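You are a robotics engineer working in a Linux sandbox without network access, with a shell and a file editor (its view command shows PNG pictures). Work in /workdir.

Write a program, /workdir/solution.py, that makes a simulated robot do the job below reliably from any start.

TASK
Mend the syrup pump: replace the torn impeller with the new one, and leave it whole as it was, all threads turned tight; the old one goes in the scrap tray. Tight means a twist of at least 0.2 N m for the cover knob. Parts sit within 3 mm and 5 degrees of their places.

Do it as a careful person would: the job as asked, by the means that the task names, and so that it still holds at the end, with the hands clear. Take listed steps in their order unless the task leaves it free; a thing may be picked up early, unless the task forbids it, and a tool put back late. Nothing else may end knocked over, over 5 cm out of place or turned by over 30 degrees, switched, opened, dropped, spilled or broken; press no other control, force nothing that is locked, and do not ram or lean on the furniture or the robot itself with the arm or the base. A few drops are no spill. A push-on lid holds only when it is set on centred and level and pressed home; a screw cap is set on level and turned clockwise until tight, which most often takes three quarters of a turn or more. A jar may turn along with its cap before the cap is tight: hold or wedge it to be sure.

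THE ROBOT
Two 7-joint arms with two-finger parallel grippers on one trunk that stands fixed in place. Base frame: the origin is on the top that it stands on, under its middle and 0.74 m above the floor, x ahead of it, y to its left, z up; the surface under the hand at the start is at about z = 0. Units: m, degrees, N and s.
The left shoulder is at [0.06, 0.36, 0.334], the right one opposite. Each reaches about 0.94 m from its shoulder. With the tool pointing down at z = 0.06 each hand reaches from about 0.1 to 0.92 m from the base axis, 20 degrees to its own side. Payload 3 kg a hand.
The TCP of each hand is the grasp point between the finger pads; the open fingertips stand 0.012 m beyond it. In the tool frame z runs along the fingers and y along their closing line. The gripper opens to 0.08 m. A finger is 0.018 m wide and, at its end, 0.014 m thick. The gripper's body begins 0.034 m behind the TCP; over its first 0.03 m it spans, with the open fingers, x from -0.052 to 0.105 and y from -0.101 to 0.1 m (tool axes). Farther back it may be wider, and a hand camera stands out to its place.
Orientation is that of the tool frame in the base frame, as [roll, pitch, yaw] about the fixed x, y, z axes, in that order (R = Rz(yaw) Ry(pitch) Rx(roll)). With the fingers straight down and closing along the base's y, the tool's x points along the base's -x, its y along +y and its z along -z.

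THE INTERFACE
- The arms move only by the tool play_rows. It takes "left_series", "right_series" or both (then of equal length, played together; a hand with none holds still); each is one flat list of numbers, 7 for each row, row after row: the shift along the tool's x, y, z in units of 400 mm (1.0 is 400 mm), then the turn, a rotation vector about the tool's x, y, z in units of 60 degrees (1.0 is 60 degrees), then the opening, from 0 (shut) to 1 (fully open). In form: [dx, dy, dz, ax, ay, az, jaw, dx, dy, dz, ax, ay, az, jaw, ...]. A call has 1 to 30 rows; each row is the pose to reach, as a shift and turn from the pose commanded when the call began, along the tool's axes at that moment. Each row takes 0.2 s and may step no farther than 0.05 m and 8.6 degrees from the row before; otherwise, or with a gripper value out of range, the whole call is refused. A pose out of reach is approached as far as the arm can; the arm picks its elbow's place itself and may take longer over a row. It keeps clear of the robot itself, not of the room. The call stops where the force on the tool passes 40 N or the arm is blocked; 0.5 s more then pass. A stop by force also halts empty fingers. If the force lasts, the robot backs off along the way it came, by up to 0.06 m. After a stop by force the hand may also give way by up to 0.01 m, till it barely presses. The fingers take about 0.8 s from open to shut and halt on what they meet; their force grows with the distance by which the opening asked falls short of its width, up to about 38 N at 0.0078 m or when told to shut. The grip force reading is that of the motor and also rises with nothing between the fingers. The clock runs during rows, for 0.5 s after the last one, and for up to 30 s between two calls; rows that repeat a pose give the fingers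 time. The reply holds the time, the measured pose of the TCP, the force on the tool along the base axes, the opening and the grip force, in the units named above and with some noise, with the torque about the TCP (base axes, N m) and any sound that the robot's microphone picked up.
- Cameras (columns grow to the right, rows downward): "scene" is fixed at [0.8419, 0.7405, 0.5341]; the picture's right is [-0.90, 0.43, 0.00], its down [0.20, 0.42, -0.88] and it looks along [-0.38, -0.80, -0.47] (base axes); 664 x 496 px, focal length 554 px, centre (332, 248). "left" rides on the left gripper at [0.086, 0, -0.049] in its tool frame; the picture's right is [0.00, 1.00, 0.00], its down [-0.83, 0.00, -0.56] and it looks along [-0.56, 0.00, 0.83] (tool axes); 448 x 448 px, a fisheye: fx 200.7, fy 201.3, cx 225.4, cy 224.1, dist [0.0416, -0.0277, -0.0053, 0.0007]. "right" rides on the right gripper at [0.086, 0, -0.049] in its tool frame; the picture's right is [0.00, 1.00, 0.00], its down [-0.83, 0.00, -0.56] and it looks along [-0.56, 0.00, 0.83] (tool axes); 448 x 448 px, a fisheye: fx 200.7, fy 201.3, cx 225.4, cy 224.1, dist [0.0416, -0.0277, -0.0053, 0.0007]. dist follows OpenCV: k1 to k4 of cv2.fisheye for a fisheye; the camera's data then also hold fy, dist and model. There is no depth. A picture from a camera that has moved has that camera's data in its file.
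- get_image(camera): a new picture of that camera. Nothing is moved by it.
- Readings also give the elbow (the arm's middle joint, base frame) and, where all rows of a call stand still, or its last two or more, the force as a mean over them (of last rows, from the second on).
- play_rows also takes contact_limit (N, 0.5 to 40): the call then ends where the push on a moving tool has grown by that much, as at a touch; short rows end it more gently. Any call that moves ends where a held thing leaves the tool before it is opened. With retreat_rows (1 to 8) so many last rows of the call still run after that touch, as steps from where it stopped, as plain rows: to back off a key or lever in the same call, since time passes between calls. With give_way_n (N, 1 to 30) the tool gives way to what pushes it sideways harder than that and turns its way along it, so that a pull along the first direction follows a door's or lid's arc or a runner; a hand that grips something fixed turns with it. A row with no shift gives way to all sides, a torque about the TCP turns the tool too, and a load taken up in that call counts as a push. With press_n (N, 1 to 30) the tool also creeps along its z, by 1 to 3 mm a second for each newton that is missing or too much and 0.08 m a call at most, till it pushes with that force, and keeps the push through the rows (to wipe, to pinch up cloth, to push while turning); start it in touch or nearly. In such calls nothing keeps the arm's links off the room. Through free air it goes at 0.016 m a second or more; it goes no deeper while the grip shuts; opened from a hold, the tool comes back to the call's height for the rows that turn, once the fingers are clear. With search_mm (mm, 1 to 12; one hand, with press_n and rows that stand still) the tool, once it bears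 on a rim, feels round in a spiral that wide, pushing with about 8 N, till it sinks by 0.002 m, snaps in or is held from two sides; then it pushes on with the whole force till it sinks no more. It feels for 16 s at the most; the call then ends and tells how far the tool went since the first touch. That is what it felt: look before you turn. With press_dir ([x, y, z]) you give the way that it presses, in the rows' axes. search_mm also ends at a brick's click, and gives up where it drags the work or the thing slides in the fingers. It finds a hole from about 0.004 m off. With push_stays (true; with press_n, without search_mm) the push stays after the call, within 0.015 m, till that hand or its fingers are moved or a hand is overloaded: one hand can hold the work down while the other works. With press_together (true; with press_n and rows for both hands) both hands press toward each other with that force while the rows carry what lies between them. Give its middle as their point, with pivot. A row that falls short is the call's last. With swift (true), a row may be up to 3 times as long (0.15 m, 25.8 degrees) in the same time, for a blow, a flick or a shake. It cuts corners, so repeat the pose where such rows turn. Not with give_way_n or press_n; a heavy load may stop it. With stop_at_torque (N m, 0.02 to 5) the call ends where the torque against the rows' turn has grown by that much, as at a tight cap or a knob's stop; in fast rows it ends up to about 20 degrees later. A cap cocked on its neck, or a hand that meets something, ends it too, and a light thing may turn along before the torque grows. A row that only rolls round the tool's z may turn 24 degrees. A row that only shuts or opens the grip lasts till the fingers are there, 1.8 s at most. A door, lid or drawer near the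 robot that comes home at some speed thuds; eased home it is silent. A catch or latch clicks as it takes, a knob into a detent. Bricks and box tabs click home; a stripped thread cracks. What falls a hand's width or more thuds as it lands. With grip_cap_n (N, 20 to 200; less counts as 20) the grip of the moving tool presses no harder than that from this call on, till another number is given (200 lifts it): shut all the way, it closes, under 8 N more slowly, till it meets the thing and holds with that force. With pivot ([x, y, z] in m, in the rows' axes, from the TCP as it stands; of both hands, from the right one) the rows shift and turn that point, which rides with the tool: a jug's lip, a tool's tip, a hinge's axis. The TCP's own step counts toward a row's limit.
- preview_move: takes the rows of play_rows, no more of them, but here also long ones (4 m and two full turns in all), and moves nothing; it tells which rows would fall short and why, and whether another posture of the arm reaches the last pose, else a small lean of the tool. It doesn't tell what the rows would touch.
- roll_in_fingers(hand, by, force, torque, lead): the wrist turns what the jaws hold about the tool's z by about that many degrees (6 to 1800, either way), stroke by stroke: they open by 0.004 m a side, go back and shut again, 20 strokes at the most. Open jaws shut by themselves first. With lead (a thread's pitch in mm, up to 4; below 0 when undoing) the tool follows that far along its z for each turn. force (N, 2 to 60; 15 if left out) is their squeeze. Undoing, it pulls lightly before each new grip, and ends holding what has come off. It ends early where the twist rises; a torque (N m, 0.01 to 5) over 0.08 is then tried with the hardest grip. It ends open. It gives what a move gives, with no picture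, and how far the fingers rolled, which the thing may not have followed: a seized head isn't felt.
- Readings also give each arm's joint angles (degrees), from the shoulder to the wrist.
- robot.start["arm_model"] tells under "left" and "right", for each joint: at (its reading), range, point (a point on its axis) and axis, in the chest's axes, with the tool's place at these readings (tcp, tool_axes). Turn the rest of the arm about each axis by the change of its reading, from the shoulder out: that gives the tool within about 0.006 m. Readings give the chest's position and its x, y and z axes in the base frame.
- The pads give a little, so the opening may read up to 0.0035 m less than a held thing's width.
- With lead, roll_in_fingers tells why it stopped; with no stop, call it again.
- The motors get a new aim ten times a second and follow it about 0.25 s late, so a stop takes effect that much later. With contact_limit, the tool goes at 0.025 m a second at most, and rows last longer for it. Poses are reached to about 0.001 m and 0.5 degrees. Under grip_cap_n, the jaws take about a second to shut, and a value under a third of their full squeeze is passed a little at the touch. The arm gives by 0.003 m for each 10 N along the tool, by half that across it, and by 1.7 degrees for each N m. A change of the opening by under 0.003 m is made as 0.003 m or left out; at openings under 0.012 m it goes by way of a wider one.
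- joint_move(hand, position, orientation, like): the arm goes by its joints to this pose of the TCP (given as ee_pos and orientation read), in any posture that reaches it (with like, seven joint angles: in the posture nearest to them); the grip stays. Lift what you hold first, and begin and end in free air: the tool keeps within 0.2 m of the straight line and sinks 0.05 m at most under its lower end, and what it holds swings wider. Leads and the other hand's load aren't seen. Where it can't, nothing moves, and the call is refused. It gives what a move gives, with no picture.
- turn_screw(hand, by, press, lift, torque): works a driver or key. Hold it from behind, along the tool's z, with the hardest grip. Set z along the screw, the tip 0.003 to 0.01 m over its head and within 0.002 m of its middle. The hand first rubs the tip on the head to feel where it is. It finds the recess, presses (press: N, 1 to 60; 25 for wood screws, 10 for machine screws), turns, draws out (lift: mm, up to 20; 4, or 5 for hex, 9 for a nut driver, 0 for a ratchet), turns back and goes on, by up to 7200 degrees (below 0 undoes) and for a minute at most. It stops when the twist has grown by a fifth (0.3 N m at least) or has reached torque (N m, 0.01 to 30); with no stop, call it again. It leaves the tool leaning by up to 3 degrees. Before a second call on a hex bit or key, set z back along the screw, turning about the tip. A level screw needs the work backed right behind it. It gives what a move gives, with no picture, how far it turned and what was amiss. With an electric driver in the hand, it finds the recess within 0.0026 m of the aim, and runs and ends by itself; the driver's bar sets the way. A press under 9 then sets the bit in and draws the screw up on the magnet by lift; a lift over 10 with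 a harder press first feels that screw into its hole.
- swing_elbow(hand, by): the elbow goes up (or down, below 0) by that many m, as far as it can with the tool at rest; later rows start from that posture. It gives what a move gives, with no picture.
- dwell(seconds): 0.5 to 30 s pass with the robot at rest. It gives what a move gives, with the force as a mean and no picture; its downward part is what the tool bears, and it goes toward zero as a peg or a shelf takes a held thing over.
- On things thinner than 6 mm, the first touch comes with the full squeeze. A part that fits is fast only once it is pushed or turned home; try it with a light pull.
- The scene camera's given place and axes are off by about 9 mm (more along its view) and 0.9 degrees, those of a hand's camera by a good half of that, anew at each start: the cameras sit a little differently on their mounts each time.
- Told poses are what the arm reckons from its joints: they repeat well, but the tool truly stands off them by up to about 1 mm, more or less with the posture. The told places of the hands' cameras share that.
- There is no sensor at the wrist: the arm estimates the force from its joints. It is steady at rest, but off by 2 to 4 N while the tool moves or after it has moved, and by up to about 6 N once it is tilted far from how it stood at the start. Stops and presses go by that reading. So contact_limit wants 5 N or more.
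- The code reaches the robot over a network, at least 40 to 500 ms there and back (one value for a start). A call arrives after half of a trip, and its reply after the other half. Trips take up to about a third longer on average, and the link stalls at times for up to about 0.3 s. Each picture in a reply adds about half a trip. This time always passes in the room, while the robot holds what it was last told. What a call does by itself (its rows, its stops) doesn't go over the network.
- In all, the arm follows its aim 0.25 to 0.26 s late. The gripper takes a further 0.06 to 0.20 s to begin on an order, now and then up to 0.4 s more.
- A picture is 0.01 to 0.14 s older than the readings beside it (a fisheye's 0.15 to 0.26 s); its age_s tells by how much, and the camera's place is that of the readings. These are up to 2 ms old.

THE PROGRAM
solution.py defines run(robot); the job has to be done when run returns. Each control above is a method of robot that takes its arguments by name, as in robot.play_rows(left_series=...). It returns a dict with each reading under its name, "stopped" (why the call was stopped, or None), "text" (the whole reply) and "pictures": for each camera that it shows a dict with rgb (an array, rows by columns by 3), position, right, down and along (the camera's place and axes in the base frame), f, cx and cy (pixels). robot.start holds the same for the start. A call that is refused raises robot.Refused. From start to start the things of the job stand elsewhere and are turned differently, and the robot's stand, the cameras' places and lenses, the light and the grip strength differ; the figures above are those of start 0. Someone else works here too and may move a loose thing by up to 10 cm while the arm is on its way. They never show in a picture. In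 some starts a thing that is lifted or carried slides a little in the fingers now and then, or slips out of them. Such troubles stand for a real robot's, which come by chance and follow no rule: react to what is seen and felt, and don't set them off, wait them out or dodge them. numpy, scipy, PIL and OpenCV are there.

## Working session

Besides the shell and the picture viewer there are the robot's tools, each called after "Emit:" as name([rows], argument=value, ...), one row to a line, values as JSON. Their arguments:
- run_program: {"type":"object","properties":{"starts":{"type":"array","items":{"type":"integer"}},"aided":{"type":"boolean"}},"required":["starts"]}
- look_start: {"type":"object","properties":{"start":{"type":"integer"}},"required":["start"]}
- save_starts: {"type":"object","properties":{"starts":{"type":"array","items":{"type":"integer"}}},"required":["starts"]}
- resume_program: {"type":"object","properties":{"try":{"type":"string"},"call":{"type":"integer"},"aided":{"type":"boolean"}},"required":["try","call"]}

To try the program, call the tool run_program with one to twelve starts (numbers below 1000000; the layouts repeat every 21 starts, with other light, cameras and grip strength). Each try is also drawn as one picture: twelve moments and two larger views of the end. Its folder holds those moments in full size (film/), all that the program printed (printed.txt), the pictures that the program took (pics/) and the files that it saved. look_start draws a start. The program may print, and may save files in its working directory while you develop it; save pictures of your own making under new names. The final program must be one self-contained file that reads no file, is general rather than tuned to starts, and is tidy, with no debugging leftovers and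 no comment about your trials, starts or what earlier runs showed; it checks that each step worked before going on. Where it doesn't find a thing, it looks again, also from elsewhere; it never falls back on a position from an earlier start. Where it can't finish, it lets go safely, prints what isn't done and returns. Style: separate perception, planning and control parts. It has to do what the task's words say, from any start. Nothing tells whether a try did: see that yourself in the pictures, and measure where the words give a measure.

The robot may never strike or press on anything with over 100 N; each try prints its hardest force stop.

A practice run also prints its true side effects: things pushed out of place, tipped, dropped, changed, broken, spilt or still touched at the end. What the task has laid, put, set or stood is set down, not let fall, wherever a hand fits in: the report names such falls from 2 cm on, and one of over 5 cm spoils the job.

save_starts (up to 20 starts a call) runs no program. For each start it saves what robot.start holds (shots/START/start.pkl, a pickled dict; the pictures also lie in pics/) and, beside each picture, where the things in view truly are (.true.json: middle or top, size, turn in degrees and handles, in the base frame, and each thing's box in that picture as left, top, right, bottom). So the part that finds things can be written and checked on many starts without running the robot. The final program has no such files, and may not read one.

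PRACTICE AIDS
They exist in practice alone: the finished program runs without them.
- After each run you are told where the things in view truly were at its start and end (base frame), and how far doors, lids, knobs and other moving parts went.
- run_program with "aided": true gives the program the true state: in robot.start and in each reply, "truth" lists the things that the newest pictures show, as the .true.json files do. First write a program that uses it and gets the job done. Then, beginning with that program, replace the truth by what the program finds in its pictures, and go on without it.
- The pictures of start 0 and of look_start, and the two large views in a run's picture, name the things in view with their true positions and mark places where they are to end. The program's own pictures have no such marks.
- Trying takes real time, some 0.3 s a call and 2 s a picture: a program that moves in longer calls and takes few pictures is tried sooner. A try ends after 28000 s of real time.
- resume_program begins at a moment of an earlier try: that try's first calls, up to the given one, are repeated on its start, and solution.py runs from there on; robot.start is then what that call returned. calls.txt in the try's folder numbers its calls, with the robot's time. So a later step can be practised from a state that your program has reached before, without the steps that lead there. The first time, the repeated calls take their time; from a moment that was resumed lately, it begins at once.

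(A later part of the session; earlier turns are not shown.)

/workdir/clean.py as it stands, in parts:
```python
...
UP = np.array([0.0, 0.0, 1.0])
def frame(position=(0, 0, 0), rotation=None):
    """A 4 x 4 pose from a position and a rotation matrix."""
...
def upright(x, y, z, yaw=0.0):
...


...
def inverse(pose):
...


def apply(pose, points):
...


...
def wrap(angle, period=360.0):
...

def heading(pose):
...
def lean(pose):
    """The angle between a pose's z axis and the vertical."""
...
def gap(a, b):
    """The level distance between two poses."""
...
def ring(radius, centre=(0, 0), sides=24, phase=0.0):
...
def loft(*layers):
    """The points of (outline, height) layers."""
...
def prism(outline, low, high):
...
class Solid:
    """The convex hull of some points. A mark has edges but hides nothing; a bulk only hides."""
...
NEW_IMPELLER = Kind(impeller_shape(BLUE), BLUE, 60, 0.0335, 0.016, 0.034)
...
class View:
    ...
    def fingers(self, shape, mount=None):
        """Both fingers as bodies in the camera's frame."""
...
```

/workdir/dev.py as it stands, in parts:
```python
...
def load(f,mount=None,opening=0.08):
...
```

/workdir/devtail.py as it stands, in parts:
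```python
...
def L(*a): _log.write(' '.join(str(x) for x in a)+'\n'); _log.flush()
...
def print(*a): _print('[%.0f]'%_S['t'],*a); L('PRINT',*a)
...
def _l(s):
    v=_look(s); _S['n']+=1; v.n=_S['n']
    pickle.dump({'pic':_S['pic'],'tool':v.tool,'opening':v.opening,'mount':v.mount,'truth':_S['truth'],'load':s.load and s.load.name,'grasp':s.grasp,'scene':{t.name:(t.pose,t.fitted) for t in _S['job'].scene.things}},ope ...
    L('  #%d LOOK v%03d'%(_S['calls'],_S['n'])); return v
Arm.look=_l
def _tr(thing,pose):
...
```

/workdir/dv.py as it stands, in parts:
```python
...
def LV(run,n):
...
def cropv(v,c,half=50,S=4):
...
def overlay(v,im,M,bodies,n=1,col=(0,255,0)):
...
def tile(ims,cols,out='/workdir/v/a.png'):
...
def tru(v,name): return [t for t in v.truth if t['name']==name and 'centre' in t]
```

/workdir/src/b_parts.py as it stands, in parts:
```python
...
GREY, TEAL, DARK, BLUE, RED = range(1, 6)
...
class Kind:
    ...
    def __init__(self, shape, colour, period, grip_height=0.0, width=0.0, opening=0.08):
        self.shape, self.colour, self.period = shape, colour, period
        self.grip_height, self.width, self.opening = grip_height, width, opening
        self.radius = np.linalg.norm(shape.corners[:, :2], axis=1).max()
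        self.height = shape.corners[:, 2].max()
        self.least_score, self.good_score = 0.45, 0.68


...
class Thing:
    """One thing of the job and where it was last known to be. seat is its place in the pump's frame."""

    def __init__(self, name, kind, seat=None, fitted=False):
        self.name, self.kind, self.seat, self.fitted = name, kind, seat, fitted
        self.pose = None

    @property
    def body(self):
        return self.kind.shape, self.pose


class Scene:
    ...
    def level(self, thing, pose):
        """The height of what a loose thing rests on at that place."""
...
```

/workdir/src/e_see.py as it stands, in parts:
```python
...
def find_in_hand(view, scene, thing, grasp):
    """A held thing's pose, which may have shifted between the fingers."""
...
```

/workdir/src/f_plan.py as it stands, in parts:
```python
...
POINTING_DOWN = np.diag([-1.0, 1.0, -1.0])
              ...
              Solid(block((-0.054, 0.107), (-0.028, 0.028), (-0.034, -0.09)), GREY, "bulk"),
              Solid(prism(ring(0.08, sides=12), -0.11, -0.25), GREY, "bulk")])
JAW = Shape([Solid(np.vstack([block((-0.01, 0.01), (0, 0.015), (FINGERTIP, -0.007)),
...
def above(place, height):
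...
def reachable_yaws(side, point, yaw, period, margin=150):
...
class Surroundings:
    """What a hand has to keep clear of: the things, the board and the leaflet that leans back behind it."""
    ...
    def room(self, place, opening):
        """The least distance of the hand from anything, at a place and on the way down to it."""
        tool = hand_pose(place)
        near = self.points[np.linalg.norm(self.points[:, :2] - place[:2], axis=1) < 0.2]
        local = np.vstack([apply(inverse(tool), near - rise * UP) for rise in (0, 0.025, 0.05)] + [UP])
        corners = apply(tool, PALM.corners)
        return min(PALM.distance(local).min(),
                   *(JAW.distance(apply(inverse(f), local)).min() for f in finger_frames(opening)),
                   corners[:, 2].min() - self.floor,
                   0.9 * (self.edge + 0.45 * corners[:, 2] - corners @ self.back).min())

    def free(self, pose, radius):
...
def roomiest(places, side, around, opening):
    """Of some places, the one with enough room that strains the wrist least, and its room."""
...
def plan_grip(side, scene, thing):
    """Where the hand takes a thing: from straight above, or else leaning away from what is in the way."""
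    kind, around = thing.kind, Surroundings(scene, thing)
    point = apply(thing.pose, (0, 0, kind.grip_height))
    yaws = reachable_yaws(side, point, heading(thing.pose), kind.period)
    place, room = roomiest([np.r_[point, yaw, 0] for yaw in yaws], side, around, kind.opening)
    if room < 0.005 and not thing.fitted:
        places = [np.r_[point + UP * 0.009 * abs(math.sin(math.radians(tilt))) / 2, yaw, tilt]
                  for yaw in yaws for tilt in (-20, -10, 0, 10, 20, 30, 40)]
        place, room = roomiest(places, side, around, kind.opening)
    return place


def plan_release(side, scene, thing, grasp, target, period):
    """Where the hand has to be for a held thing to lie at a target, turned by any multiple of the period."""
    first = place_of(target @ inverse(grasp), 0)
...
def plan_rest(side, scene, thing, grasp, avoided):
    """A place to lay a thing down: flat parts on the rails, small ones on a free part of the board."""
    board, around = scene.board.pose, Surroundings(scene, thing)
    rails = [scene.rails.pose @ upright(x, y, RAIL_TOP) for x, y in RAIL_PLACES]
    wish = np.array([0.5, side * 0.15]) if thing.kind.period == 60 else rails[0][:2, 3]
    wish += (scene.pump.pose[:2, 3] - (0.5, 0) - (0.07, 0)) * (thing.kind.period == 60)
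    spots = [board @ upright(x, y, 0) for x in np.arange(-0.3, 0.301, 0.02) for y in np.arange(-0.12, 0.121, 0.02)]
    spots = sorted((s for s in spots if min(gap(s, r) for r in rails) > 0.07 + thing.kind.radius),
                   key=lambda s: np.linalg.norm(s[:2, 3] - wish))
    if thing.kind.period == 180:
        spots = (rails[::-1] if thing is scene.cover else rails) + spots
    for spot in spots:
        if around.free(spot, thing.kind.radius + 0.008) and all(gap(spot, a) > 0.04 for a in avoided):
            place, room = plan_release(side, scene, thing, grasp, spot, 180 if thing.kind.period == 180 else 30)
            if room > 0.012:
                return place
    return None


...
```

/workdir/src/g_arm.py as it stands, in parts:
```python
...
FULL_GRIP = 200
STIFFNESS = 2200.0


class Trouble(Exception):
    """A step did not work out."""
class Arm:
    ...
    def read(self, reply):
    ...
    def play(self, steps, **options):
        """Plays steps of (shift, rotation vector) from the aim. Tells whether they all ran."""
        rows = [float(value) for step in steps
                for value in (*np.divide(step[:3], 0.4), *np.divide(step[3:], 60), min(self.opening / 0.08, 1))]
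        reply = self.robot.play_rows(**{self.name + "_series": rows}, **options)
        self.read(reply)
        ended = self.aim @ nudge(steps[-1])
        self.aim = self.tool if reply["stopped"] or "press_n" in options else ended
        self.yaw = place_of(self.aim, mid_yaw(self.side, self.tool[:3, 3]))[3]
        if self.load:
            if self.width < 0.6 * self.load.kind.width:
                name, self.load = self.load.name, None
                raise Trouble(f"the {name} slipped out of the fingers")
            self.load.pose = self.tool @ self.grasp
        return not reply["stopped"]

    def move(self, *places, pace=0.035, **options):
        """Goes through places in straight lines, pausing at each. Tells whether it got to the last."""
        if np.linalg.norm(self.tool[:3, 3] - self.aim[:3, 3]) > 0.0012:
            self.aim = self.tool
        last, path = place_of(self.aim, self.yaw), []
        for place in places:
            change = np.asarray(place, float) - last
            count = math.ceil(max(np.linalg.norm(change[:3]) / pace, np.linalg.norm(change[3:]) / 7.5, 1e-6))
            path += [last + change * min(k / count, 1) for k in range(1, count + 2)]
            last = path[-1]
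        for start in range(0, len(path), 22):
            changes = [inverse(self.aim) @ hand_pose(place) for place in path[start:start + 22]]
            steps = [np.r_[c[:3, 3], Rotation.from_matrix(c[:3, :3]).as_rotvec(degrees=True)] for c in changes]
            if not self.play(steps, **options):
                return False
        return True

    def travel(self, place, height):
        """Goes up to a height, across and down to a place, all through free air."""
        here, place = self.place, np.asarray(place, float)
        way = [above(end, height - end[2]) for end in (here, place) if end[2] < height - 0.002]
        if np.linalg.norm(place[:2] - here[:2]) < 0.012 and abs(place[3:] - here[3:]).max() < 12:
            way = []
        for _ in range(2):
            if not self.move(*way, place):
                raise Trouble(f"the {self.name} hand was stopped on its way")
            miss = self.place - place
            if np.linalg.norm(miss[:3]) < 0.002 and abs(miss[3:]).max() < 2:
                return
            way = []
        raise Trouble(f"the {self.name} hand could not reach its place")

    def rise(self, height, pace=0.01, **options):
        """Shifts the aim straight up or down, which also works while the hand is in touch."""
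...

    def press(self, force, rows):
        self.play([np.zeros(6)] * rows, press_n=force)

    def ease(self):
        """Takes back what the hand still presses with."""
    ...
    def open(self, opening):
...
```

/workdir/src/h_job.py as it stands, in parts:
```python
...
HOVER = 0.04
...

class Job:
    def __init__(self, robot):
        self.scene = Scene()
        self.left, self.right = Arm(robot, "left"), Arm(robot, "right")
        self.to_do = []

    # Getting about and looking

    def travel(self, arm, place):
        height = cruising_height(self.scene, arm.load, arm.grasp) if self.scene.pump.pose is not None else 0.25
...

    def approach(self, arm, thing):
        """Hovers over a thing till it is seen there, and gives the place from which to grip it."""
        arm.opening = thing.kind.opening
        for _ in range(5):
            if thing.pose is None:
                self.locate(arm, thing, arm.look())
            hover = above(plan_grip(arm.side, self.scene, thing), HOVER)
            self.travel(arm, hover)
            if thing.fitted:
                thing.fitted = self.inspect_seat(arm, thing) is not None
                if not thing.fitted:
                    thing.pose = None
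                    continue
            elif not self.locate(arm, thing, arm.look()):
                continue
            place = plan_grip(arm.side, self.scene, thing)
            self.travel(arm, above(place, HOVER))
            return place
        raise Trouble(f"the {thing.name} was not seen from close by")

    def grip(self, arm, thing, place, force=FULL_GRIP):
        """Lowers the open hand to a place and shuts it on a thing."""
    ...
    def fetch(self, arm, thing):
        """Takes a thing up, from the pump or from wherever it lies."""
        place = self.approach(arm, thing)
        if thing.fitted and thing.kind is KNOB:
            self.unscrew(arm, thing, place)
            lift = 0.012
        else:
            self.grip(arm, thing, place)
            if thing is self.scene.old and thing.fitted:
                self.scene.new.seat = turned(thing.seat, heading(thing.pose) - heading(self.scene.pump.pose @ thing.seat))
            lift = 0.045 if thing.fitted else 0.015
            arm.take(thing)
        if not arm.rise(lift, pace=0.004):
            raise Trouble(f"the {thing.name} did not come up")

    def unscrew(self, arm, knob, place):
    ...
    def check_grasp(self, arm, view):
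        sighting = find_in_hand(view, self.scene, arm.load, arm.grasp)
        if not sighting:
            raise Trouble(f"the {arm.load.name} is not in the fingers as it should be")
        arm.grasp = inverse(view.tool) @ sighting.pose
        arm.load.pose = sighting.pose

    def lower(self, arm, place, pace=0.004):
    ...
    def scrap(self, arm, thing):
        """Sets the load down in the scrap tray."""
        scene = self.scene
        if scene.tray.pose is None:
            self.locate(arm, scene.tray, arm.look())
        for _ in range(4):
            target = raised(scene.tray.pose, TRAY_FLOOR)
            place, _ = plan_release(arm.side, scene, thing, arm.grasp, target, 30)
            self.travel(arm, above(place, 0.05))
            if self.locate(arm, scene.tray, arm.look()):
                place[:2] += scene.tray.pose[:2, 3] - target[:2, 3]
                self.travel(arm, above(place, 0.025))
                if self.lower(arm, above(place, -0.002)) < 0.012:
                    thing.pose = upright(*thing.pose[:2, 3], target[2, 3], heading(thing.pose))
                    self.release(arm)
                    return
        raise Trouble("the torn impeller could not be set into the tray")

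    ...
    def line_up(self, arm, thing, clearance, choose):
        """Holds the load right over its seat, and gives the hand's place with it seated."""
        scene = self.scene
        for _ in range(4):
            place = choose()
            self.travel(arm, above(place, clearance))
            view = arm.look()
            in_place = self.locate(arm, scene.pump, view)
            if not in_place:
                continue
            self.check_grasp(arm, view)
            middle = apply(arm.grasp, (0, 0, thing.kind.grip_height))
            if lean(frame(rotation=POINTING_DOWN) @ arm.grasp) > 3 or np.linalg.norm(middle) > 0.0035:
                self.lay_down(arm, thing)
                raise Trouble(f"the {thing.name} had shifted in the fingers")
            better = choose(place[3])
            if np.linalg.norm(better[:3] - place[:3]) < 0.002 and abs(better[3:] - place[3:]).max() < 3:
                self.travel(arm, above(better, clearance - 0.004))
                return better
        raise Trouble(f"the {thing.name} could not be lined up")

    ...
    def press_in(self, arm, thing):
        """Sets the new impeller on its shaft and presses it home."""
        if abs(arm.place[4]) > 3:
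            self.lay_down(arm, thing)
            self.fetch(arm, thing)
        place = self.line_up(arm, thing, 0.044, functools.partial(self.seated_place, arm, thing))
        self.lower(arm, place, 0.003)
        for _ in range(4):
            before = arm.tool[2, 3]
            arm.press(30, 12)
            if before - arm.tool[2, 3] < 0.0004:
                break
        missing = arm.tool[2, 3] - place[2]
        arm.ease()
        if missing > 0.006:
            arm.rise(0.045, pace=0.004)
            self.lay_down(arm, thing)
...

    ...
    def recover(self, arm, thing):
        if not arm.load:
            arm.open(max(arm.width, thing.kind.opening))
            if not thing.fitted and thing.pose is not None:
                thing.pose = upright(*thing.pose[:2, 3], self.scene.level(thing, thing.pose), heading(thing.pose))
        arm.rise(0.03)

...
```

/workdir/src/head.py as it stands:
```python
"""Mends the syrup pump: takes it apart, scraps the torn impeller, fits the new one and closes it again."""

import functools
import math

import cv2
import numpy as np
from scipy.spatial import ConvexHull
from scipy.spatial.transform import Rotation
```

View /workdir/v/a.png

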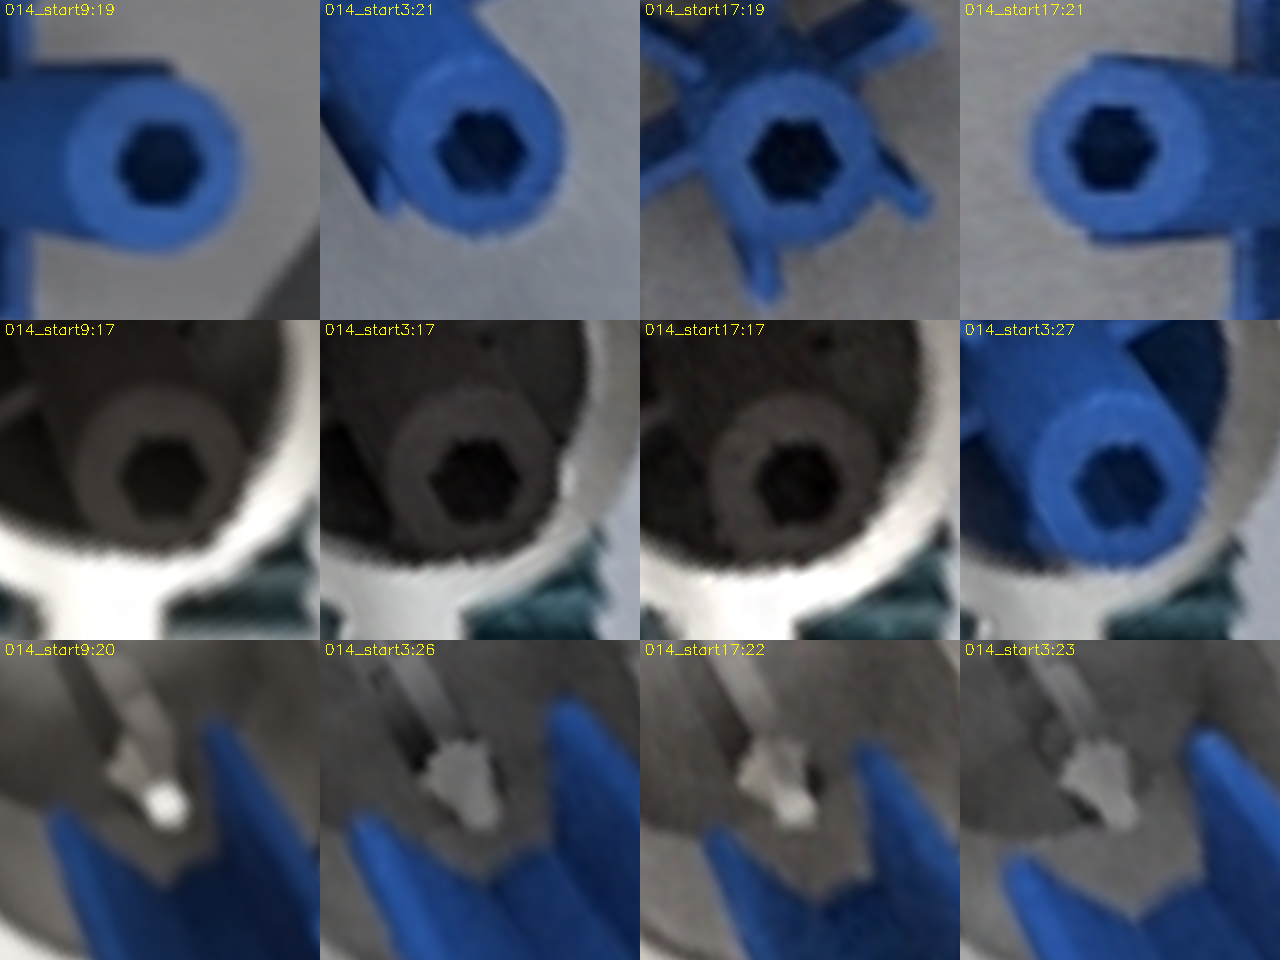

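```bash
cd /workdir
grep -h "find_in_hand" runs/014_start{3,9,17}/log.txt | grep -v "new imp" | cut -c6-170; awk '/FETCH right wear/{n++} n>=2' runs/014_start3/log.txt | cut -c1-175 | sed 's/stopped in row/STOP/; s/(right hand): the force on the tool//' | grep -v LOOK | sed -n '1,95p'
```

```text
find_in_hand v006 right knob e0.79 c1.00 s0.87 (453.4 -140.0 27.8 y59.1 l0.2) ERR [-0.6, 0.1, -0.2] yaw 0.1 truetilt 0 0.0s change [ 0.6 -0.1  0.3] lean 0.2
find_in_hand v008 left knob e0.82 c0.79 s0.87 (453.2 -100.2 26.8 y92.2 l0.4) ERR [-0.9, -0.2, 0.8] yaw -1.8 truetilt 1 0.5s change [ 0.3 -0.1  0.4] lean 0.2
find_in_hand v010 cover e0.66 c1.00 s0.92 (633.4 -180.0 34.4 y89.8 l0.2) ERR [-0.6, -0.1, 0.4] yaw -0.2 truetilt 0 0.4s change [-0.2  0.1 -0.1] lean 0.0
find_in_hand v012 wear plate e0.88 c1.00 s1.00 (533.4 -179.7 33.7 y89.8 l0.3) ERR [-0.6, 0.3, -0.3] yaw -0.2 truetilt 0 0.0s change [-0.1  0.1  0.4] lean 0.2
find_in_hand v029 wear plate e0.82 c1.00 s1.00 (522.3 20.5 124.5 y89.8 l0.3) ERR [-0.7, -0.5, -0.5] yaw -0.2 truetilt 0 0.0s change [-0.1  0.  -0.2] lean 0.4
find_in_hand v032 cover e0.70 c1.00 s0.92 (522.8 20.4 124.9 y89.9 l0.1) ERR [-1.2, 0.4, -0.1] yaw -0.1 truetilt 0 0.0s change [ 0.4  0.  -0.5] lean 0.1
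find_in_hand v035 left knob e0.76 c1.00 s0.86 (523.4 66.9 124.1 y-123.1 l0.6) ERR [-0.5, 0.7, -0.9] yaw -0.1 truetilt 0 0.0s change [ 0.2 -0.1 -0.3] lean 0.5
find_in_hand v040 right knob e0.79 c1.00 s0.86 (522.3 -26.1 125.6 y-129.1 l0.9) ERR [-0.8, 0.6, -0.4] yaw -1.1 truetilt 1 0.0s change [-0.1 -0.  -0.4] lean 0.6
find_in_hand v006 right knob e0.77 c1.00 s0.87 (454.3 -120.8 28.1 y91.0 l0.5) ERR [0.3, -0.6, 0.1] yaw -1.0 truetilt 0 0.0s change [ 0.3  0.  -0. ] lean 0.3
find_in_hand v008 left knob e0.80 c1.00 s0.87 (434.9 -159.8 28.1 y-151.2 l0.6) ERR [-0.2, 0.1, 0.1] yaw -0.2 truetilt 0 0.0s change [0.4 0.1 0.2] lean 0.4
find_in_hand v010 cover e0.68 c1.00 s0.92 (634.7 -180.6 35.0 y89.6 l0.5) ERR [-0.3, 0.3, 1.0] yaw -0.4 truetilt 0 0.0s change [-0.1 -0.   0.1] lean 0.2
find_in_hand v012 wear plate e0.82 c1.00 s1.00 (534.6 -180.6 34.9 y89.7 l0.1) ERR [-0.4, -0.6, 0.9] yaw -0.3 truetilt 0 0.0s change [0.2 0.1 0.1] lean 0.1
find_in_hand v006 right knob e0.68 c1.00 s0.86 (454.8 -140.7 28.6 y61.1 l0.1) ERR [0.8, 0.3, 0.6] yaw -0.9 truetilt 0 0.4s change [0.7 0.1 0.3] lean 0.3
find_in_hand v008 left knob e0.70 c1.00 s0.86 (454.7 -100.3 27.9 y94.1 l0.4) ERR [0.7, 0.7, 0.9] yaw -3.9 truetilt 0 0.0s change [0.4 0.  0.2] lean 0.3
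find_in_hand v010 cover e0.66 c1.00 s0.92 (634.6 -180.0 34.8 y90.6 l0.1) ERR [0.6, -0.1, 0.8] yaw -0.4 truetilt 0 0.3s change [-0.6  0.   0.4] lean 0.1
find_in_hand v012 wear plate e0.78 c1.00 s0.99 (534.1 -180.6 35.2 y89.7 l0.5) ERR [0.1, -0.7, 0.2] yaw -0.3 truetilt 0 0.0s change [0.2 0.1 0.3] lean 0.6
FETCH right wear plate
  #235 436.5 r rows17  (534.7 -179.1 66.7 y89.5 t-0.0) F [-0.7, -0.3, -0.4] Tz 0.05 w 0.0742 0.0  
     find_near v028 wear plate e0.91 c1.00 s1.00 (533.3 -180.2 14.7 y89.9 l0.0) ERR [-0.7, -0.2, -0.3] yaw -0.1 truetilt 0 0.0s
  #237 437.8 r rows2  (533.0 -180.3 65.7 y90.0 t-0.0) F [0.6, 0.0, 0.6] Tz 0.1 w 0.0742 0.0  
  #238 440.4 r rows8 {'contact_limit': 14} (532.8 -180.2 25.1 y90.0 t-0.0) F [-0.3, 1.0, 1.4] Tz 0.07 w 0.0742 0.0  
  #239 442.1 r rows1 {'grip_cap_n': 200} (532.9 -180.2 25.2 y90.0 t-0.0) F [0.0, 1.3, 1.4] Tz 0.06 w 0.0573 38.9  
  #240 443.8 r rows5  (533.0 -180.5 40.5 y90.0 t-0.0) F [-0.2, -0.7, -2.2] Tz -0.03 w 0.0573 38.3  
SLIDE_ON right wear plate
  #241 447.1 r rows13  (522.3 20.4 134.8 y90.0 t-0.0) F [-0.6, -0.7, -0.8] Tz 0.06 w 0.0573 38.6  
     find_near v029 pump e0.92 c1.00 s0.52 (523.2 20.4 7.7 y89.8 l0.0) ERR [-0.8, -0.6, -0.3] yaw -0.2 truetilt 0 0.2s
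     find_in_hand v029 wear plate e0.82 c1.00 s1.00 (522.3 20.5 124.5 y89.8 l0.3) ERR [-0.7, -0.5, -0.5] yaw -0.2 truetilt 0 0.0s change [-0.1  0.  -0.2] lean 0.4
  #243 448.5 r rows2  (523.3 19.7 131.7 y90.0 t-0.0) F [-0.2, 0.7, -0.8] Tz 0.07 w 0.0573 38.8  
  #244 451.6 r rows11 {'contact_limit': 9} (523.6 20.5 104.1 y90.0 t-0.0) F [-0.2, -0.3, 1.0] Tz 0.06 w 0.0573 38.9 STOP 11  chang
  #245 452.8 r rows1  (523.5 20.5 104.0 y90.0 t-0.0) F [-0.5, -0.2, 0.5] Tz 0.07 w 0.0742 0.0  
  #246 454.0 r rows3  (523.7 20.7 143.4 y90.0 t-0.0) F [-1.0, -1.0, -0.3] Tz 0.0 w 0.0742 0.1  
     find_near v030 pump e0.91 c1.00 s0.96 (523.4 20.6 7.7 y89.7 l0.0) ERR [-0.6, -0.4, -0.3] yaw -0.3 truetilt 0 0.2s
     find_on_seat v030 wear plate e0.94 c1.00 s0.92 (523.4 20.6 91.9 y89.8 l0.0) ERR [-0.6, -0.4, -0.1] yaw -0.2 truetilt 0 0.0s
FETCH right cover
  #248 457.4 r rows11  (633.6 -180.5 76.5 y90.0 t0.0) F [0.4, -1.0, 1.5] Tz 0.04 w 0.0502 0.1  
     find_near v031 cover e0.78 c1.00 s1.00 (633.6 -180.3 14.7 y89.8 l0.0) ERR [-0.4, 0.7, -0.3] yaw -0.2 truetilt 0 0.0s
  #250 458.7 r rows2  (633.6 -180.6 76.7 y90.0 t-0.1) F [0.3, -1.1, 1.5] Tz 0.05 w 0.0502 0.1  
  #251 461.3 r rows8 {'contact_limit': 14} (634.0 -180.4 37.1 y90.0 t0.0) F [-0.2, 1.7, -0.6] Tz 0.1 w 0.0502 0.0  
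  #252 462.9 r rows1 {'grip_cap_n': 200} (633.7 -180.4 37.1 y90.0 t-0.1) F [0.3, 2.0, 0.0] Tz 0.14 w 0.0318 38.5  
  #253 464.5 r rows5  (633.4 -179.7 51.9 y90.0 t0.0) F [0.8, 0.2, -4.6] Tz -0.05 w 0.0318 38.9  
SLIDE_ON right cover
  #254 468.0 r rows14  (522.9 20.7 146.9 y90.0 t0.0) F [1.5, 1.0, -2.3] Tz 0.0 w 0.0318 39.2  
     find_near v032 pump e0.89 c1.00 s0.59 (523.2 20.4 7.7 y89.8 l0.0) ERR [-0.8, -0.6, -0.3] yaw -0.2 truetilt 0 0.2s
     find_in_hand v032 cover e0.70 c1.00 s0.92 (522.8 20.4 124.9 y89.9 l0.1) ERR [-1.2, 0.4, -0.1] yaw -0.1 truetilt 0 0.0s change [ 0.4  0.  -0.5] lean 0.1
  #256 469.5 r rows2  (523.0 20.4 141.9 y90.0 t0.0) F [-0.7, 0.1, -2.1] Tz 0.05 w 0.0318 39.0  
  #257 472.1 r rows9 {'contact_limit': 9} (522.8 20.7 121.8 y90.0 t0.0) F [0.5, 0.9, 0.2] Tz 0.07 w 0.0318 39.2  
  #258 473.1 r rows1  (523.7 19.9 120.9 y90.0 t0.0) F [0.2, -0.4, 0.9] Tz 0.04 w 0.0498 0.1  
  #259 474.3 r rows3  (523.3 20.3 160.3 y90.0 t0.0) F [0.9, -1.2, -1.1] Tz -0.01 w 0.0498 0.1  
     find_near v033 pump e0.87 c1.00 s0.96 (523.0 20.3 7.7 y89.9 l0.0) ERR [-1.0, -0.7, -0.3] yaw -0.1 truetilt 0 0.3s
     find_on_seat v033 cover e0.89 c1.00 s0.97 (522.8 20.3 99.7 y89.8 l0.1) ERR [-0.2, 0.3, -0.3] yaw -0.2 truetilt 0 0.0s
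FETCH right left knob
  #261 477.3 r rows9  (453.5 -100.0 79.6 y90.0 t0.0) F [0.3, 1.0, 0.1] Tz 0.02 w 0.0418 0.1  
     find_near v034 left knob e0.78 c0.68 s0.99 (453.6 -99.0 7.7 y91.3 l0.0) ERR [-0.4, -0.0, -0.3] yaw 0.3 truetilt 0 0.1s
  #263 478.7 r rows2  (454.0 -99.0 79.5 y91.3 t-0.0) F [-1.1, -0.1, 0.6] Tz 0.01 w 0.0418 0.1  
  #264 481.3 r rows8 {'contact_limit': 14} (453.3 -98.7 39.7 y91.3 t-0.0) F [-0.1, 0.0, -0.6] Tz 0.02 w 0.0418 0.0  
  #265 482.9 r rows1 {'grip_cap_n': 200} (453.3 -98.8 39.8 y91.3 t-0.0) F [-0.2, -0.3, -0.3] Tz 0.04 w 0.0262 38.7  
  #266 484.5 r rows5  (454.1 -99.2 55.1 y91.3 t-0.0) F [0.3, 0.4, -1.1] Tz 0.01 w 0.0262 38.7  
SCREW_ON right left knob
  #267 489.6 r rows22  (513.0 40.7 172.0 y215.7 t-0.2) F [0.0, -0.4, -0.5] Tz -0.05 w 0.0262 39.2  
  #268 491.4 r rows6  (523.5 66.4 156.0 y237.4 t-0.2) F [-0.3, 0.1, 0.4] Tz 0.07 w 0.0262 39.5  
     find_near v035 pump e0.82 c1.00 s0.65 (522.9 20.8 7.7 y89.9 l0.0) ERR [-1.1, -0.2, -0.3] yaw -0.1 truetilt 0 0.3s
     find_in_hand v035 left knob e0.76 c1.00 s0.86 (523.4 66.9 124.1 y-123.1 l0.6) ERR [-0.5, 0.7, -0.9] yaw -0.1 truetilt 0 0.0s change [ 0.2 -0.1 -0.3] lean 0.5
  #270 493.0 r rows2  (522.7 66.8 152.2 y237.9 t-0.2) F [-1.5, 0.3, 0.5] Tz 0.03 w 0.0262 39.2  
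  #271 494.6 r rows6 {'contact_limit': 9} (523.3 66.3 145.9 y237.9 t-0.2) F [0.1, 0.0, 1.3] Tz 0.09 w 0.0262 39.5 STOP 5  changed 
  #272 498.9 r rows14 {'press_n': 5} (523.6 66.4 144.7 y-62.8 t-0.1) F [-0.1, -0.6, 4.0] Tz 0.03 w 0.0262 39.2  
  #273 499.9 r rows2  (523.6 66.3 144.7 y-62.8 t-0.1) F [3.1, 2.1, -4.1] Tz 0.02 w 0.0262 39.3  
  #274 501.4 r rows1  (523.7 66.2 144.6 y-63.0 t-0.1) F [0.1, -0.4, -0.2] Tz 0.02 w 0.0422 0.1  
  #275 502.4 r rows2  (522.9 66.5 146.7 y-62.5 t-0.1) F [0.1, 0.3, -1.2] Tz -0.08 w 0.0422 0.1  
  #276 505.9 r rows14  (522.0 66.4 146.4 y238.0 t0.1) F [0.2, 0.0, -0.4] Tz -0.06 w 0.0422 0.0  
  #277 507.5 r rows1 {'grip_cap_n': 26} (522.8 65.5 146.2 y237.7 t0.2) F [2.0, -0.8, -0.7] Tz 0.05 w 0.0266 22.9  
  #278 510.9 r rows14  (523.9 65.5 145.0 y-62.7 t-0.1) F [4.7, 0.2, -0.9] Tz 0.03 w 0.0266 22.7  
  #279 512.6 r rows1  (523.9 65.5 145.0 y-62.9 t-0.1) F [-0.7, 0.8, -1.2] Tz 0.05 w 0.0414 0.1  
  #280 516.0 r rows14  (522.4 66.4 146.1 y238.1 t0.3) F [-1.1, 0.9, -1.1] Tz 0.05 w 0.0414 0.0  
  #281 517.7 r rows1 {'grip_cap_n': 26} (523.2 66.0 146.1 y237.7 t0.3) F [2.8, 0.5, 0.6] Tz 0.06 w 0.0266 23.0  
  #282 521.1 r rows14  (523.7 65.9 145.0 y-62.5 t-0.1) F [6.2, -1.4, -0.1] Tz 0.04 w 0.0266 23.0  
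  #283 522.6 r rows1  (523.6 65.9 144.9 y-62.6 t-0.1) F [0.7, 0.2, -0.3] Tz 0.05 w 0.0414 0.1  
  #284 526.8 r rows14  (521.7 66.3 145.1 y237.8 t0.2) F [-0.3, 0.8, -0.5] Tz -0.03 w 0.0414 0.1  
  #285 528.4 r rows1 {'grip_cap_n': 26} (522.6 65.6 145.1 y237.5 t0.3) F [5.1, -1.3, -0.5] Tz 0.04 w 0.0266 23.3  
  #286 532.0 r rows14  (523.6 65.5 144.1 y-62.5 t-0.0) F [7.6, -0.1, -1.0] Tz 0.08 w 0.0266 22.9  
  #287 534.2 r rows1  (524.6 65.3 144.0 y-62.4 t0.1) F [-0.4, 1.6, 0.2] Tz 0.03 w 0.0414 0.0  
  #288 537.6 r rows14  (522.4 65.5 143.9 y238.1 t0.3) F [-1.8, 1.4, -1.1] Tz -0.06 w 0.0414 0.1  
  #289 539.1 r rows1 {'grip_cap_n': 26} (522.7 65.5 143.8 y237.7 t0.2) F [-0.6, -4.3, -0.2] Tz 0.0 w 0.0266 22.7  
  #290 542.6 r rows14  (523.9 65.5 143.0 y-62.8 t-0.0) F [5.8, 0.3, -2.1] Tz 0.08 w 0.0266 22.4  
  #291 544.1 r rows1  (524.0 65.5 143.0 y-63.2 t0.1) F [1.4, 0.6, -1.5] Tz 0.06 w 0.0414 0.0  
  #292 547.6 r rows14  (521.9 66.9 143.3 y237.7 t0.1) F [0.6, -0.1, -0.4] Tz -0.07 w 0.0414 0.1  
  #293 549.3 r rows1 {'grip_cap_n': 26} (522.9 65.9 143.5 y237.9 t0.1) F [2.7, -0.9, -0.6] Tz -0.08 w 0.0266 23.3  
  #294 552.8 r rows14  (523.6 66.0 142.3 y-62.8 t-0.0) F [4.6, -1.0, -1.1] Tz -0.05 w 0.0266 23.7  
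  #295 554.2 r rows1  (523.6 66.0 142.3 y-63.0 t-0.0) F [0.5, 0.9, -1.1] Tz -0.03 w 0.0426 0.1  
  #296 555.4 r rows3  (522.2 65.3 183.1 y-62.5 t-0.0) F [0.5, 1.1, -0.6] Tz 0.04 w 0.0426 0.0  
TIGHTEN right left knob
     find_near v036 pump e0.75 c1.00 s0.94 (522.3 20.0 7.7 y89.8 l0.0) ERR [-1.7, -1.0, -0.3] yaw -0.2 truetilt 0 0.3s
     find_on_seat v036 left knob e0.60 c1.00 s1.00 (522.6 66.1 108.7 y170.9 l0.1) ERR [-1.4, -0.9, -0.3] yaw -3.1 truetilt 0 0.3s
  #298 561.3 r rows22  (522.4 66.4 181.3 y99.3 t-0.0) F [0.3, -0.6, -1.7] Tz -0.07 w 0.0426 0.1  
  #299 565.7 r rows19  (522.6 67.2 181.0 y231.3 t0.1) F [0.4, 0.1, 1.8] Tz -0.07 w 0.0426 0.0  
  #300 568.4 r rows8 {'contact_limit': 14} (521.7 65.6 140.9 y230.7 t0.0) F [0.9, 0.4, 1.3] Tz 0.07 w 0.0426 0.1  
  #301 570.0 r rows1 {'grip_cap_n': 26} (522.2 65.2 140.9 y230.7 t0.0) F [0.6, 1.2, 1.2] Tz 0.05 w 0.0266 22.8  
  #302 572.8 r rows10  (524.4 66.8 140.2 y20.3 t-0.5) F [7.0, 6.7, 0.5] Tz 0.05 w 0.0266 22.9  
  #303 574.3 r rows1  (524.4 66.8 140.2 y20.2 t-0.5) F [-0.4, 0.9, -1.1] Tz 0.01 w 0.0414 0.1  
  #304 575.5 r rows3  (522.0 65.4 181.0 y20.7 t0.2) F [0.5, 1.4, -2.3] Tz 0.06 w 0.0414 0.0  
     find_near v037 pump e0.85 c1.00 s0.97 (522.0 20.1 7.7 y89.8 l0.0) ERR [-2.0, -0.9, -0.3] yaw -0.2 truetilt 0 0.3s
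     find_on_seat v037 left knob e0.77 c1.00 s1.00 (522.2 66.0 108.6 y145.0 l0.0) ERR [-1.8, -1.0, 0.6] yaw 1.0 truetilt 0 0.2s
  #306 581.3 r rows22  (522.0 65.4 181.0 y182.8 t0.1) F [0.1, 0.6, -0.6] Tz -0.05 w 0.0414 0.1  
  #307 582.7 r rows4  (521.7 65.6 180.6 y204.7 t0.2) F [-0.1, 1.5, -0.8] Tz -0.03 w 0.0414 0.1  
  #308 585.3 r rows8 {'contact_limit': 14} (521.7 66.1 140.7 y204.6 t0.2) F [-0.5, -0.4, 0.3] Tz 0.11 w 0.0414 0.0  
  #309 587.0 r rows1 {'grip_cap_n': 26} (521.7 65.9 140.7 y204.6 t0.2) F [-1.1, 0.0, 0.1] Tz 0.09 w 0.0266 22.8  
  #310 589.7 r rows10  (521.8 66.4 139.9 y-4.7 t0.0) F [-0.9, 0.2, 0.0] Tz 0.32 w 0.0266 22.9  
  #311 590.8 r rows1  (521.8 66.5 139.9 y-5.3 t-0.0) F [0.2, 0.2, -0.7] Tz 0.08 w 0.0416 0.0  
  #312 592.0 r rows3  (522.2 65.8 179.8 y-5.3 t-0.0) F [1.1, 0.3, -1.1] Tz -0.03 w 0.0416 0.1  
     find_near v038 pump e0.80 c1.00 s0.97 (522.1 20.1 7.7 y90.0 l0.0) ERR [-1.9, 0.1, -0.3] yaw 0.0 truetilt 0 0.3s
     find_on_seat v038 left knob e0.75 c1.00 s1.00 (522.2 66.2 108.2 y147.7 l0.1) ERR [-1.8, -0.8, 0.2] yaw 0.7 truetilt 0 0.2s
FETCH right right knob
```

```bash
cd /workdir && rm -f v/a.png && python3 - <<'P'
exec(open('/workdir/dv.py').read())
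ims=[]
for r,n in (('014_start9',20),('014_start9',21),('014_start3',20),('014_start3',23),('014_start3',26),('014_start17',22)):
    v=LV(r,n); pose=v.tool@v.d['grasp']; t=tru(v,'new impeller')[0]
    print(r,n,v.opening,(apply(pose,(0,0,.018))-t['centre'])*1e3,t['tilt'],wrap(heading(pose)-30-t['yaw'],60))
    im,M=cropv(v,apply(pose,(0,0,.018)),53,4); ims.append(overlay(v,im,M,[(NEW_IMPELLER.shape,pose)]))
tile(ims,3)
P
```

```text
014_start9 20 0.0122 [ 0.33 -0.33  0.3 ] 0 -0.5723307368880342
014_start9 21 0.0122 [ 1.49 -0.87  0.98] 1 -0.02898040752431541
014_start3 20 0.0126 [ 0.71 -0.15 -1.15] 1 -0.003996942084455668
014_start3 23 0.0158 [-1.33  0.6  -0.85] 3 3.7196657912719644
014_start3 26 0.0154 [-0.75  0.88 -0.55] 0 -0.16557581273663402
014_start17 22 0.0121 [-1.1   0.82 -1.59] 1 -0.2513323102395475
```

View /workdir/v/a.png

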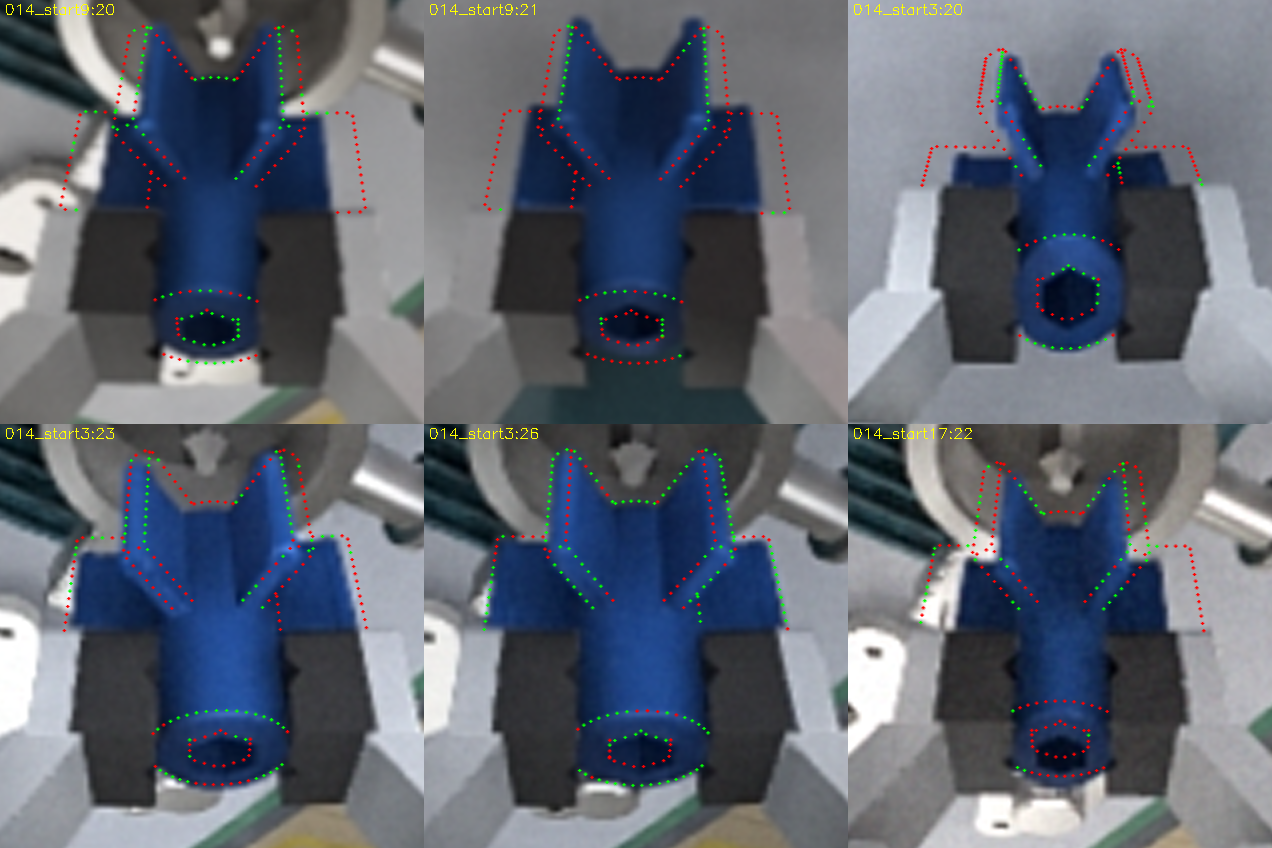

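```bash
cd /workdir && python3 - <<'P'
def sub(p,a,b,n=1):
    s=open(p).read(); assert s.count(a)>=1,(p,a); open(p,'w').write(s.replace(a,b))
sub('src/b_parts.py',"""        self.pose = None

    @property""","""        self.pose = None
        self.soft_turn = None

    @property""")
sub('src/b_parts.py','''"""One thing of the job and where it was last known to be. seat is its place in the pump's frame."""''',
'''"""One thing of the job and where it was last known to be.

    seat is its place in the pump's frame, soft_turn the turn of the jaws at which it was felt to squash.
    """''')
# planning
sub('src/f_plan.py',"""              Solid(prism(ring(0.08, sides=12), -0.11, -0.25), GREY, "bulk")])""",
"""              Solid(loft((ring(0.055, sides=12), -0.11), (ring(0.08, sides=12), -0.25)), GREY, "bulk")])""")
sub('src/f_plan.py',"0.9 * (self.edge + 0.45 * corners","0.87 * (self.edge + 0.53 * corners")
sub('src/f_plan.py','''    yaws = reachable_yaws(side, point, heading(thing.pose), kind.period)
    place, room = roomiest([np.r_[point, yaw, 0] for yaw in yaws], side, around, kind.opening)
    if room < 0.005 and not thing.fitted:
        places = [np.r_[point + UP * 0.009 * abs(math.sin(math.radians(tilt))) / 2, yaw, tilt]
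                  for yaw in yaws for tilt in (-20, -10, 0, 10, 20, 30, 40)]
        place, room = roomiest(places, side, around, kind.opening)
    return place
''','''    yaws = reachable_yaws(side, point, heading(thing.pose), kind.period)
    if thing.soft_turn is not None:
        yaws = yaws[abs(wrap(yaws - heading(thing.pose) - thing.soft_turn, 180)) > 30]
    place, room = roomiest([np.r_[point, yaw, 0] for yaw in yaws], side, around, kind.opening)
    if room < 0.005 and not thing.fitted:
        yaws = reachable_yaws(side, point, heading(thing.pose), 20 if kind.round_grip else kind.period)
        places = [np.r_[point + UP * 0.009 * abs(math.sin(math.radians(tilt))) / 2, yaw, tilt]
                  for yaw in yaws for tilt in (-20, -10, 0, 10, 20, 30, 40)]
        place, room = roomiest(places, side, around, kind.opening)
    return place if room > 0 or thing.fitted else None
''')
sub('src/b_parts.py',"""        self.least_score, self.good_score = 0.45, 0.68
""","""        self.round_grip = 0 < width < 0.02
        self.least_score, self.good_score = 0.45, 0.68
""")
sub('src/f_plan.py','''    wish = np.array([0.5, side * 0.15]) if thing.kind.period == 60 else rails[0][:2, 3]
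    wish += (scene.pump.pose[:2, 3] - (0.5, 0) - (0.07, 0)) * (thing.kind.period == 60)
''','''    flat = thing.kind.period == 180
    wish = rails[0][:2, 3] if flat else scene.pump.pose[:2, 3] + (-0.07, side * 0.15)
''')
sub('src/f_plan.py','''    if thing.kind.period == 180:
        spots = (rails''','''    if flat:
        spots = (rails''')
sub('src/f_plan.py','''        if around.free(spot, thing.kind.radius + 0.008) and all(gap(spot, a) > 0.04 for a in avoided):
            place, room = plan_release(side, scene, thing, grasp, spot, 180 if thing.kind.period == 180 else 30)''',
'''        if around.free(spot, max(thing.kind.radius + 0.008, 0.04)) and all(gap(spot, a) > 0.04 for a in avoided):
            place, room = plan_release(side, scene, thing, grasp, spot, 180 if flat else 30)''')
# arm
sub('src/g_arm.py','''                name, self.load = self.load.name, None
                raise Trouble(f"the {name} slipped out of the fingers")''','''                thing, self.load = self.load, None
                thing.pose = None
                raise Trouble(f"the {thing.name} slipped out of the fingers")''')
sub('src/g_arm.py','''            count = math.ceil(max(np.linalg.norm(change[:3]) / pace, np.linalg.norm(change[3:]) / 7.5, 1e-6))''',
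'''            count = math.ceil(max(np.linalg.norm(change[:3]) / pace, -change[2] / SINKING_PACE,
                                  np.linalg.norm(change[3:]) / 7.5, 1e-6))''')
sub('src/g_arm.py',"STIFFNESS = 2200.0\n","STIFFNESS = 2200.0\nSINKING_PACE = 0.014\n")
sub('src/g_arm.py',"if not self.move(*way, place):","if not self.move(*way, place, pace=0.02 if self.load else 0.035):")
# job
sub('src/h_job.py','''            hover = above(plan_grip(arm.side, self.scene, thing), HOVER)
            self.travel(arm, hover)
''','''            self.travel(arm, above(self.grip_place(arm, thing), HOVER))
''')
sub('src/h_job.py','''            place = plan_grip(arm.side, self.scene, thing)
            self.travel(arm, above(place, HOVER))
            return place
''','''            place = self.grip_place(arm, thing)
            self.travel(arm, above(place, HOVER))
            return place
''')
sub('src/h_job.py','''    def approach(self, arm, thing):''','''    def grip_place(self, arm, thing):
        place = plan_grip(arm.side, self.scene, thing)
        if place is None:
            thing.pose = None
            raise Trouble(f"there is no room for the hand at the {thing.name}")
        return place

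    def approach(self, arm, thing):''')
sub('src/h_job.py','''            self.grip(arm, thing, place)
            if thing is self.scene.old''','''            self.grip(arm, thing, place)
            if squashed(arm, thing):
                thing.soft_turn = place[3] - heading(thing.pose)
                if not place[4]:
                    arm.open(thing.kind.opening)
                    arm.rise(HOVER, pace=0.02)
                    self.grip(arm, thing, self.approach(arm, thing))
            if thing is self.scene.old''')
sub('src/h_job.py','''class Job:
''','''def squashed(arm, thing):
    """Whether the jaws press a rubber hub out of round."""
    return thing.kind.round_grip and arm.width < thing.kind.width - 0.002


class Job:
''')
sub('src/h_job.py','''        sighting = find_in_hand(view, self.scene, arm.load, arm.grasp)
        if not sighting:
            raise Trouble(f"the {arm.load.name} is not in the fingers as it should be")
        arm.grasp = inverse(view.tool) @ sighting.pose
        arm.load.pose = sighting.pose
''','''        """Measures how the load sits in the fingers. Tells whether the picture showed that clearly."""
        sighting = not squashed(arm, arm.load) and find_in_hand(view, self.scene, arm.load, arm.grasp)
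        if not sighting or sighting.score < 0.55:
            return False
        arm.grasp = inverse(view.tool) @ sighting.pose
        arm.load.pose = sighting.pose
        return True
''')
sub('src/h_job.py','''            self.check_grasp(arm, view)
            middle = apply(arm.grasp, (0, 0, thing.kind.grip_height))
            if lean(frame(rotation=POINTING_DOWN) @ arm.grasp) > 3 or np.linalg.norm(middle) > 0.0035:
''','''            seen = self.check_grasp(arm, view)
            middle = apply(arm.grasp, (0, 0, thing.kind.grip_height))
            if not seen or lean(frame(rotation=POINTING_DOWN) @ arm.grasp) > 3 or np.linalg.norm(middle) > 0.0035:
''')
sub('src/h_job.py','''        if abs(arm.place[4]) > 3:
            self.lay_down''','''        if abs(arm.place[4]) > 3 or squashed(arm, thing):
            self.lay_down''')
sub('src/h_job.py','''        for _ in range(4):
            before = arm.tool[2, 3]
            arm.press(30, 12)
            if before - arm.tool[2, 3] < 0.0004:
                break
        missing = arm.tool[2, 3] - place[2]
        arm.ease()
        if missing > 0.006:''','''        for force in (30, 35):
            arm.move(above(place, -0.018), pace=0.0022, contact_limit=force)
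            arm.ease()
            missing = arm.tool[2, 3] - place[2]
            if missing < 0.001:
                break
        if missing > 0.006:''')
sub('src/g_arm.py','''    def press(self, force, rows):
        self.play([np.zeros(6)] * rows, press_n=force)

''','')
sub('src/h_job.py','''            if not thing.fitted and thing.pose is not None:
                thing.pose = upright(*thing.pose[:2, 3], self.scene.level(thing, thing.pose), heading(thing.pose))
''','')
# dev logging: true in-hand state
sub('devtail.py',"""    L('  #%d LOOK v%03d'%(_S['calls'],_S['n'])); return v""","""    L('  #%d LOOK v%03d'%(_S['calls'],_S['n']),*(['HELD',s.load.name,_tr(s.load,s.tool@s.grasp),'tooltilt %.1f'%s.place[4]] if s.load else [])); return v""")
P
./build.sh devtail.py && python3 - <<'P'
exec(open('/workdir/dv.py').read())
v=LV('014_start3',19); sc=v.scene; P=sc.pump.pose[:2,3]
for off in [(-90,4),(-94,-26),(-141,74),(-104,-44),(-101,-39),(92,43),(97,-6),(-128,50),(42,115),(-80,0),(80,0),(0,105)]:
    out=[]
    for yaw in (0,20,40):
        sc.new.pose=upright(*(P+np.array(off)/1e3),.008,yaw); t0=time.time(); p=plan_grip(1,sc,sc.new)
        out.append('None' if p is None else 'y%.0f t%.0f room%.1f %.1fs'%(p[3],p[4],1e3*Surroundings(sc,sc.new).room(p,.034),time.time()-t0))
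    print(off,out)
P
```

```text
(-90, 4) ['y-160 t30 room10.8 0.5s', 'y-160 t30 room10.8 0.4s', 'y-160 t30 room10.8 0.4s']
(-94, -26) ['y-160 t20 room7.4 0.4s', 'y-160 t20 room7.4 0.4s', 'y-160 t20 room7.4 0.4s']
(-141, 74) ['y-180 t0 room12.9 0.0s', 'y-180 t0 room12.9 0.3s', 'y-180 t0 room12.9 0.3s']
(-104, -44) ['y-180 t20 room9.5 0.4s', 'y-180 t20 room9.5 0.4s', 'y40 t0 room5.8 0.0s']
(-101, -39) ['y-160 t20 room10.1 0.4s', 'y-160 t20 room10.1 0.4s', 'y-160 t20 room10.1 0.4s']
(92, 43) ['y0 t30 room14.6 0.3s', 'y0 t30 room14.6 0.3s', 'y0 t30 room14.6 0.3s']
(97, -6) ['y-20 t30 room16.2 0.4s', 'y-20 t30 room16.2 0.4s', 'y-20 t30 room16.2 0.4s']
(-128, 50) ['y-160 t0 room8.9 0.3s', 'y-160 t0 room8.9 0.0s', 'y-160 t0 room8.9 0.3s']
(42, 115) ['y-120 t0 room15.3 0.0s', 'y-100 t0 room11.5 0.0s', 'y-80 t0 room15.7 0.0s']
(-80, 0) ['y-180 t30 room8.6 0.4s', 'y-180 t30 room8.6 0.4s', 'y-180 t30 room8.6 0.4s']
(80, 0) ['y0 t40 room10.2 0.4s', 'y0 t40 room10.2 0.4s', 'y0 t40 room10.2 0.4s']
(0, 105) ['y-80 t-20 room7.4 0.4s', 'y-80 t-20 room7.4 0.4s', 'y-80 t-20 room7.4 0.4s']
```

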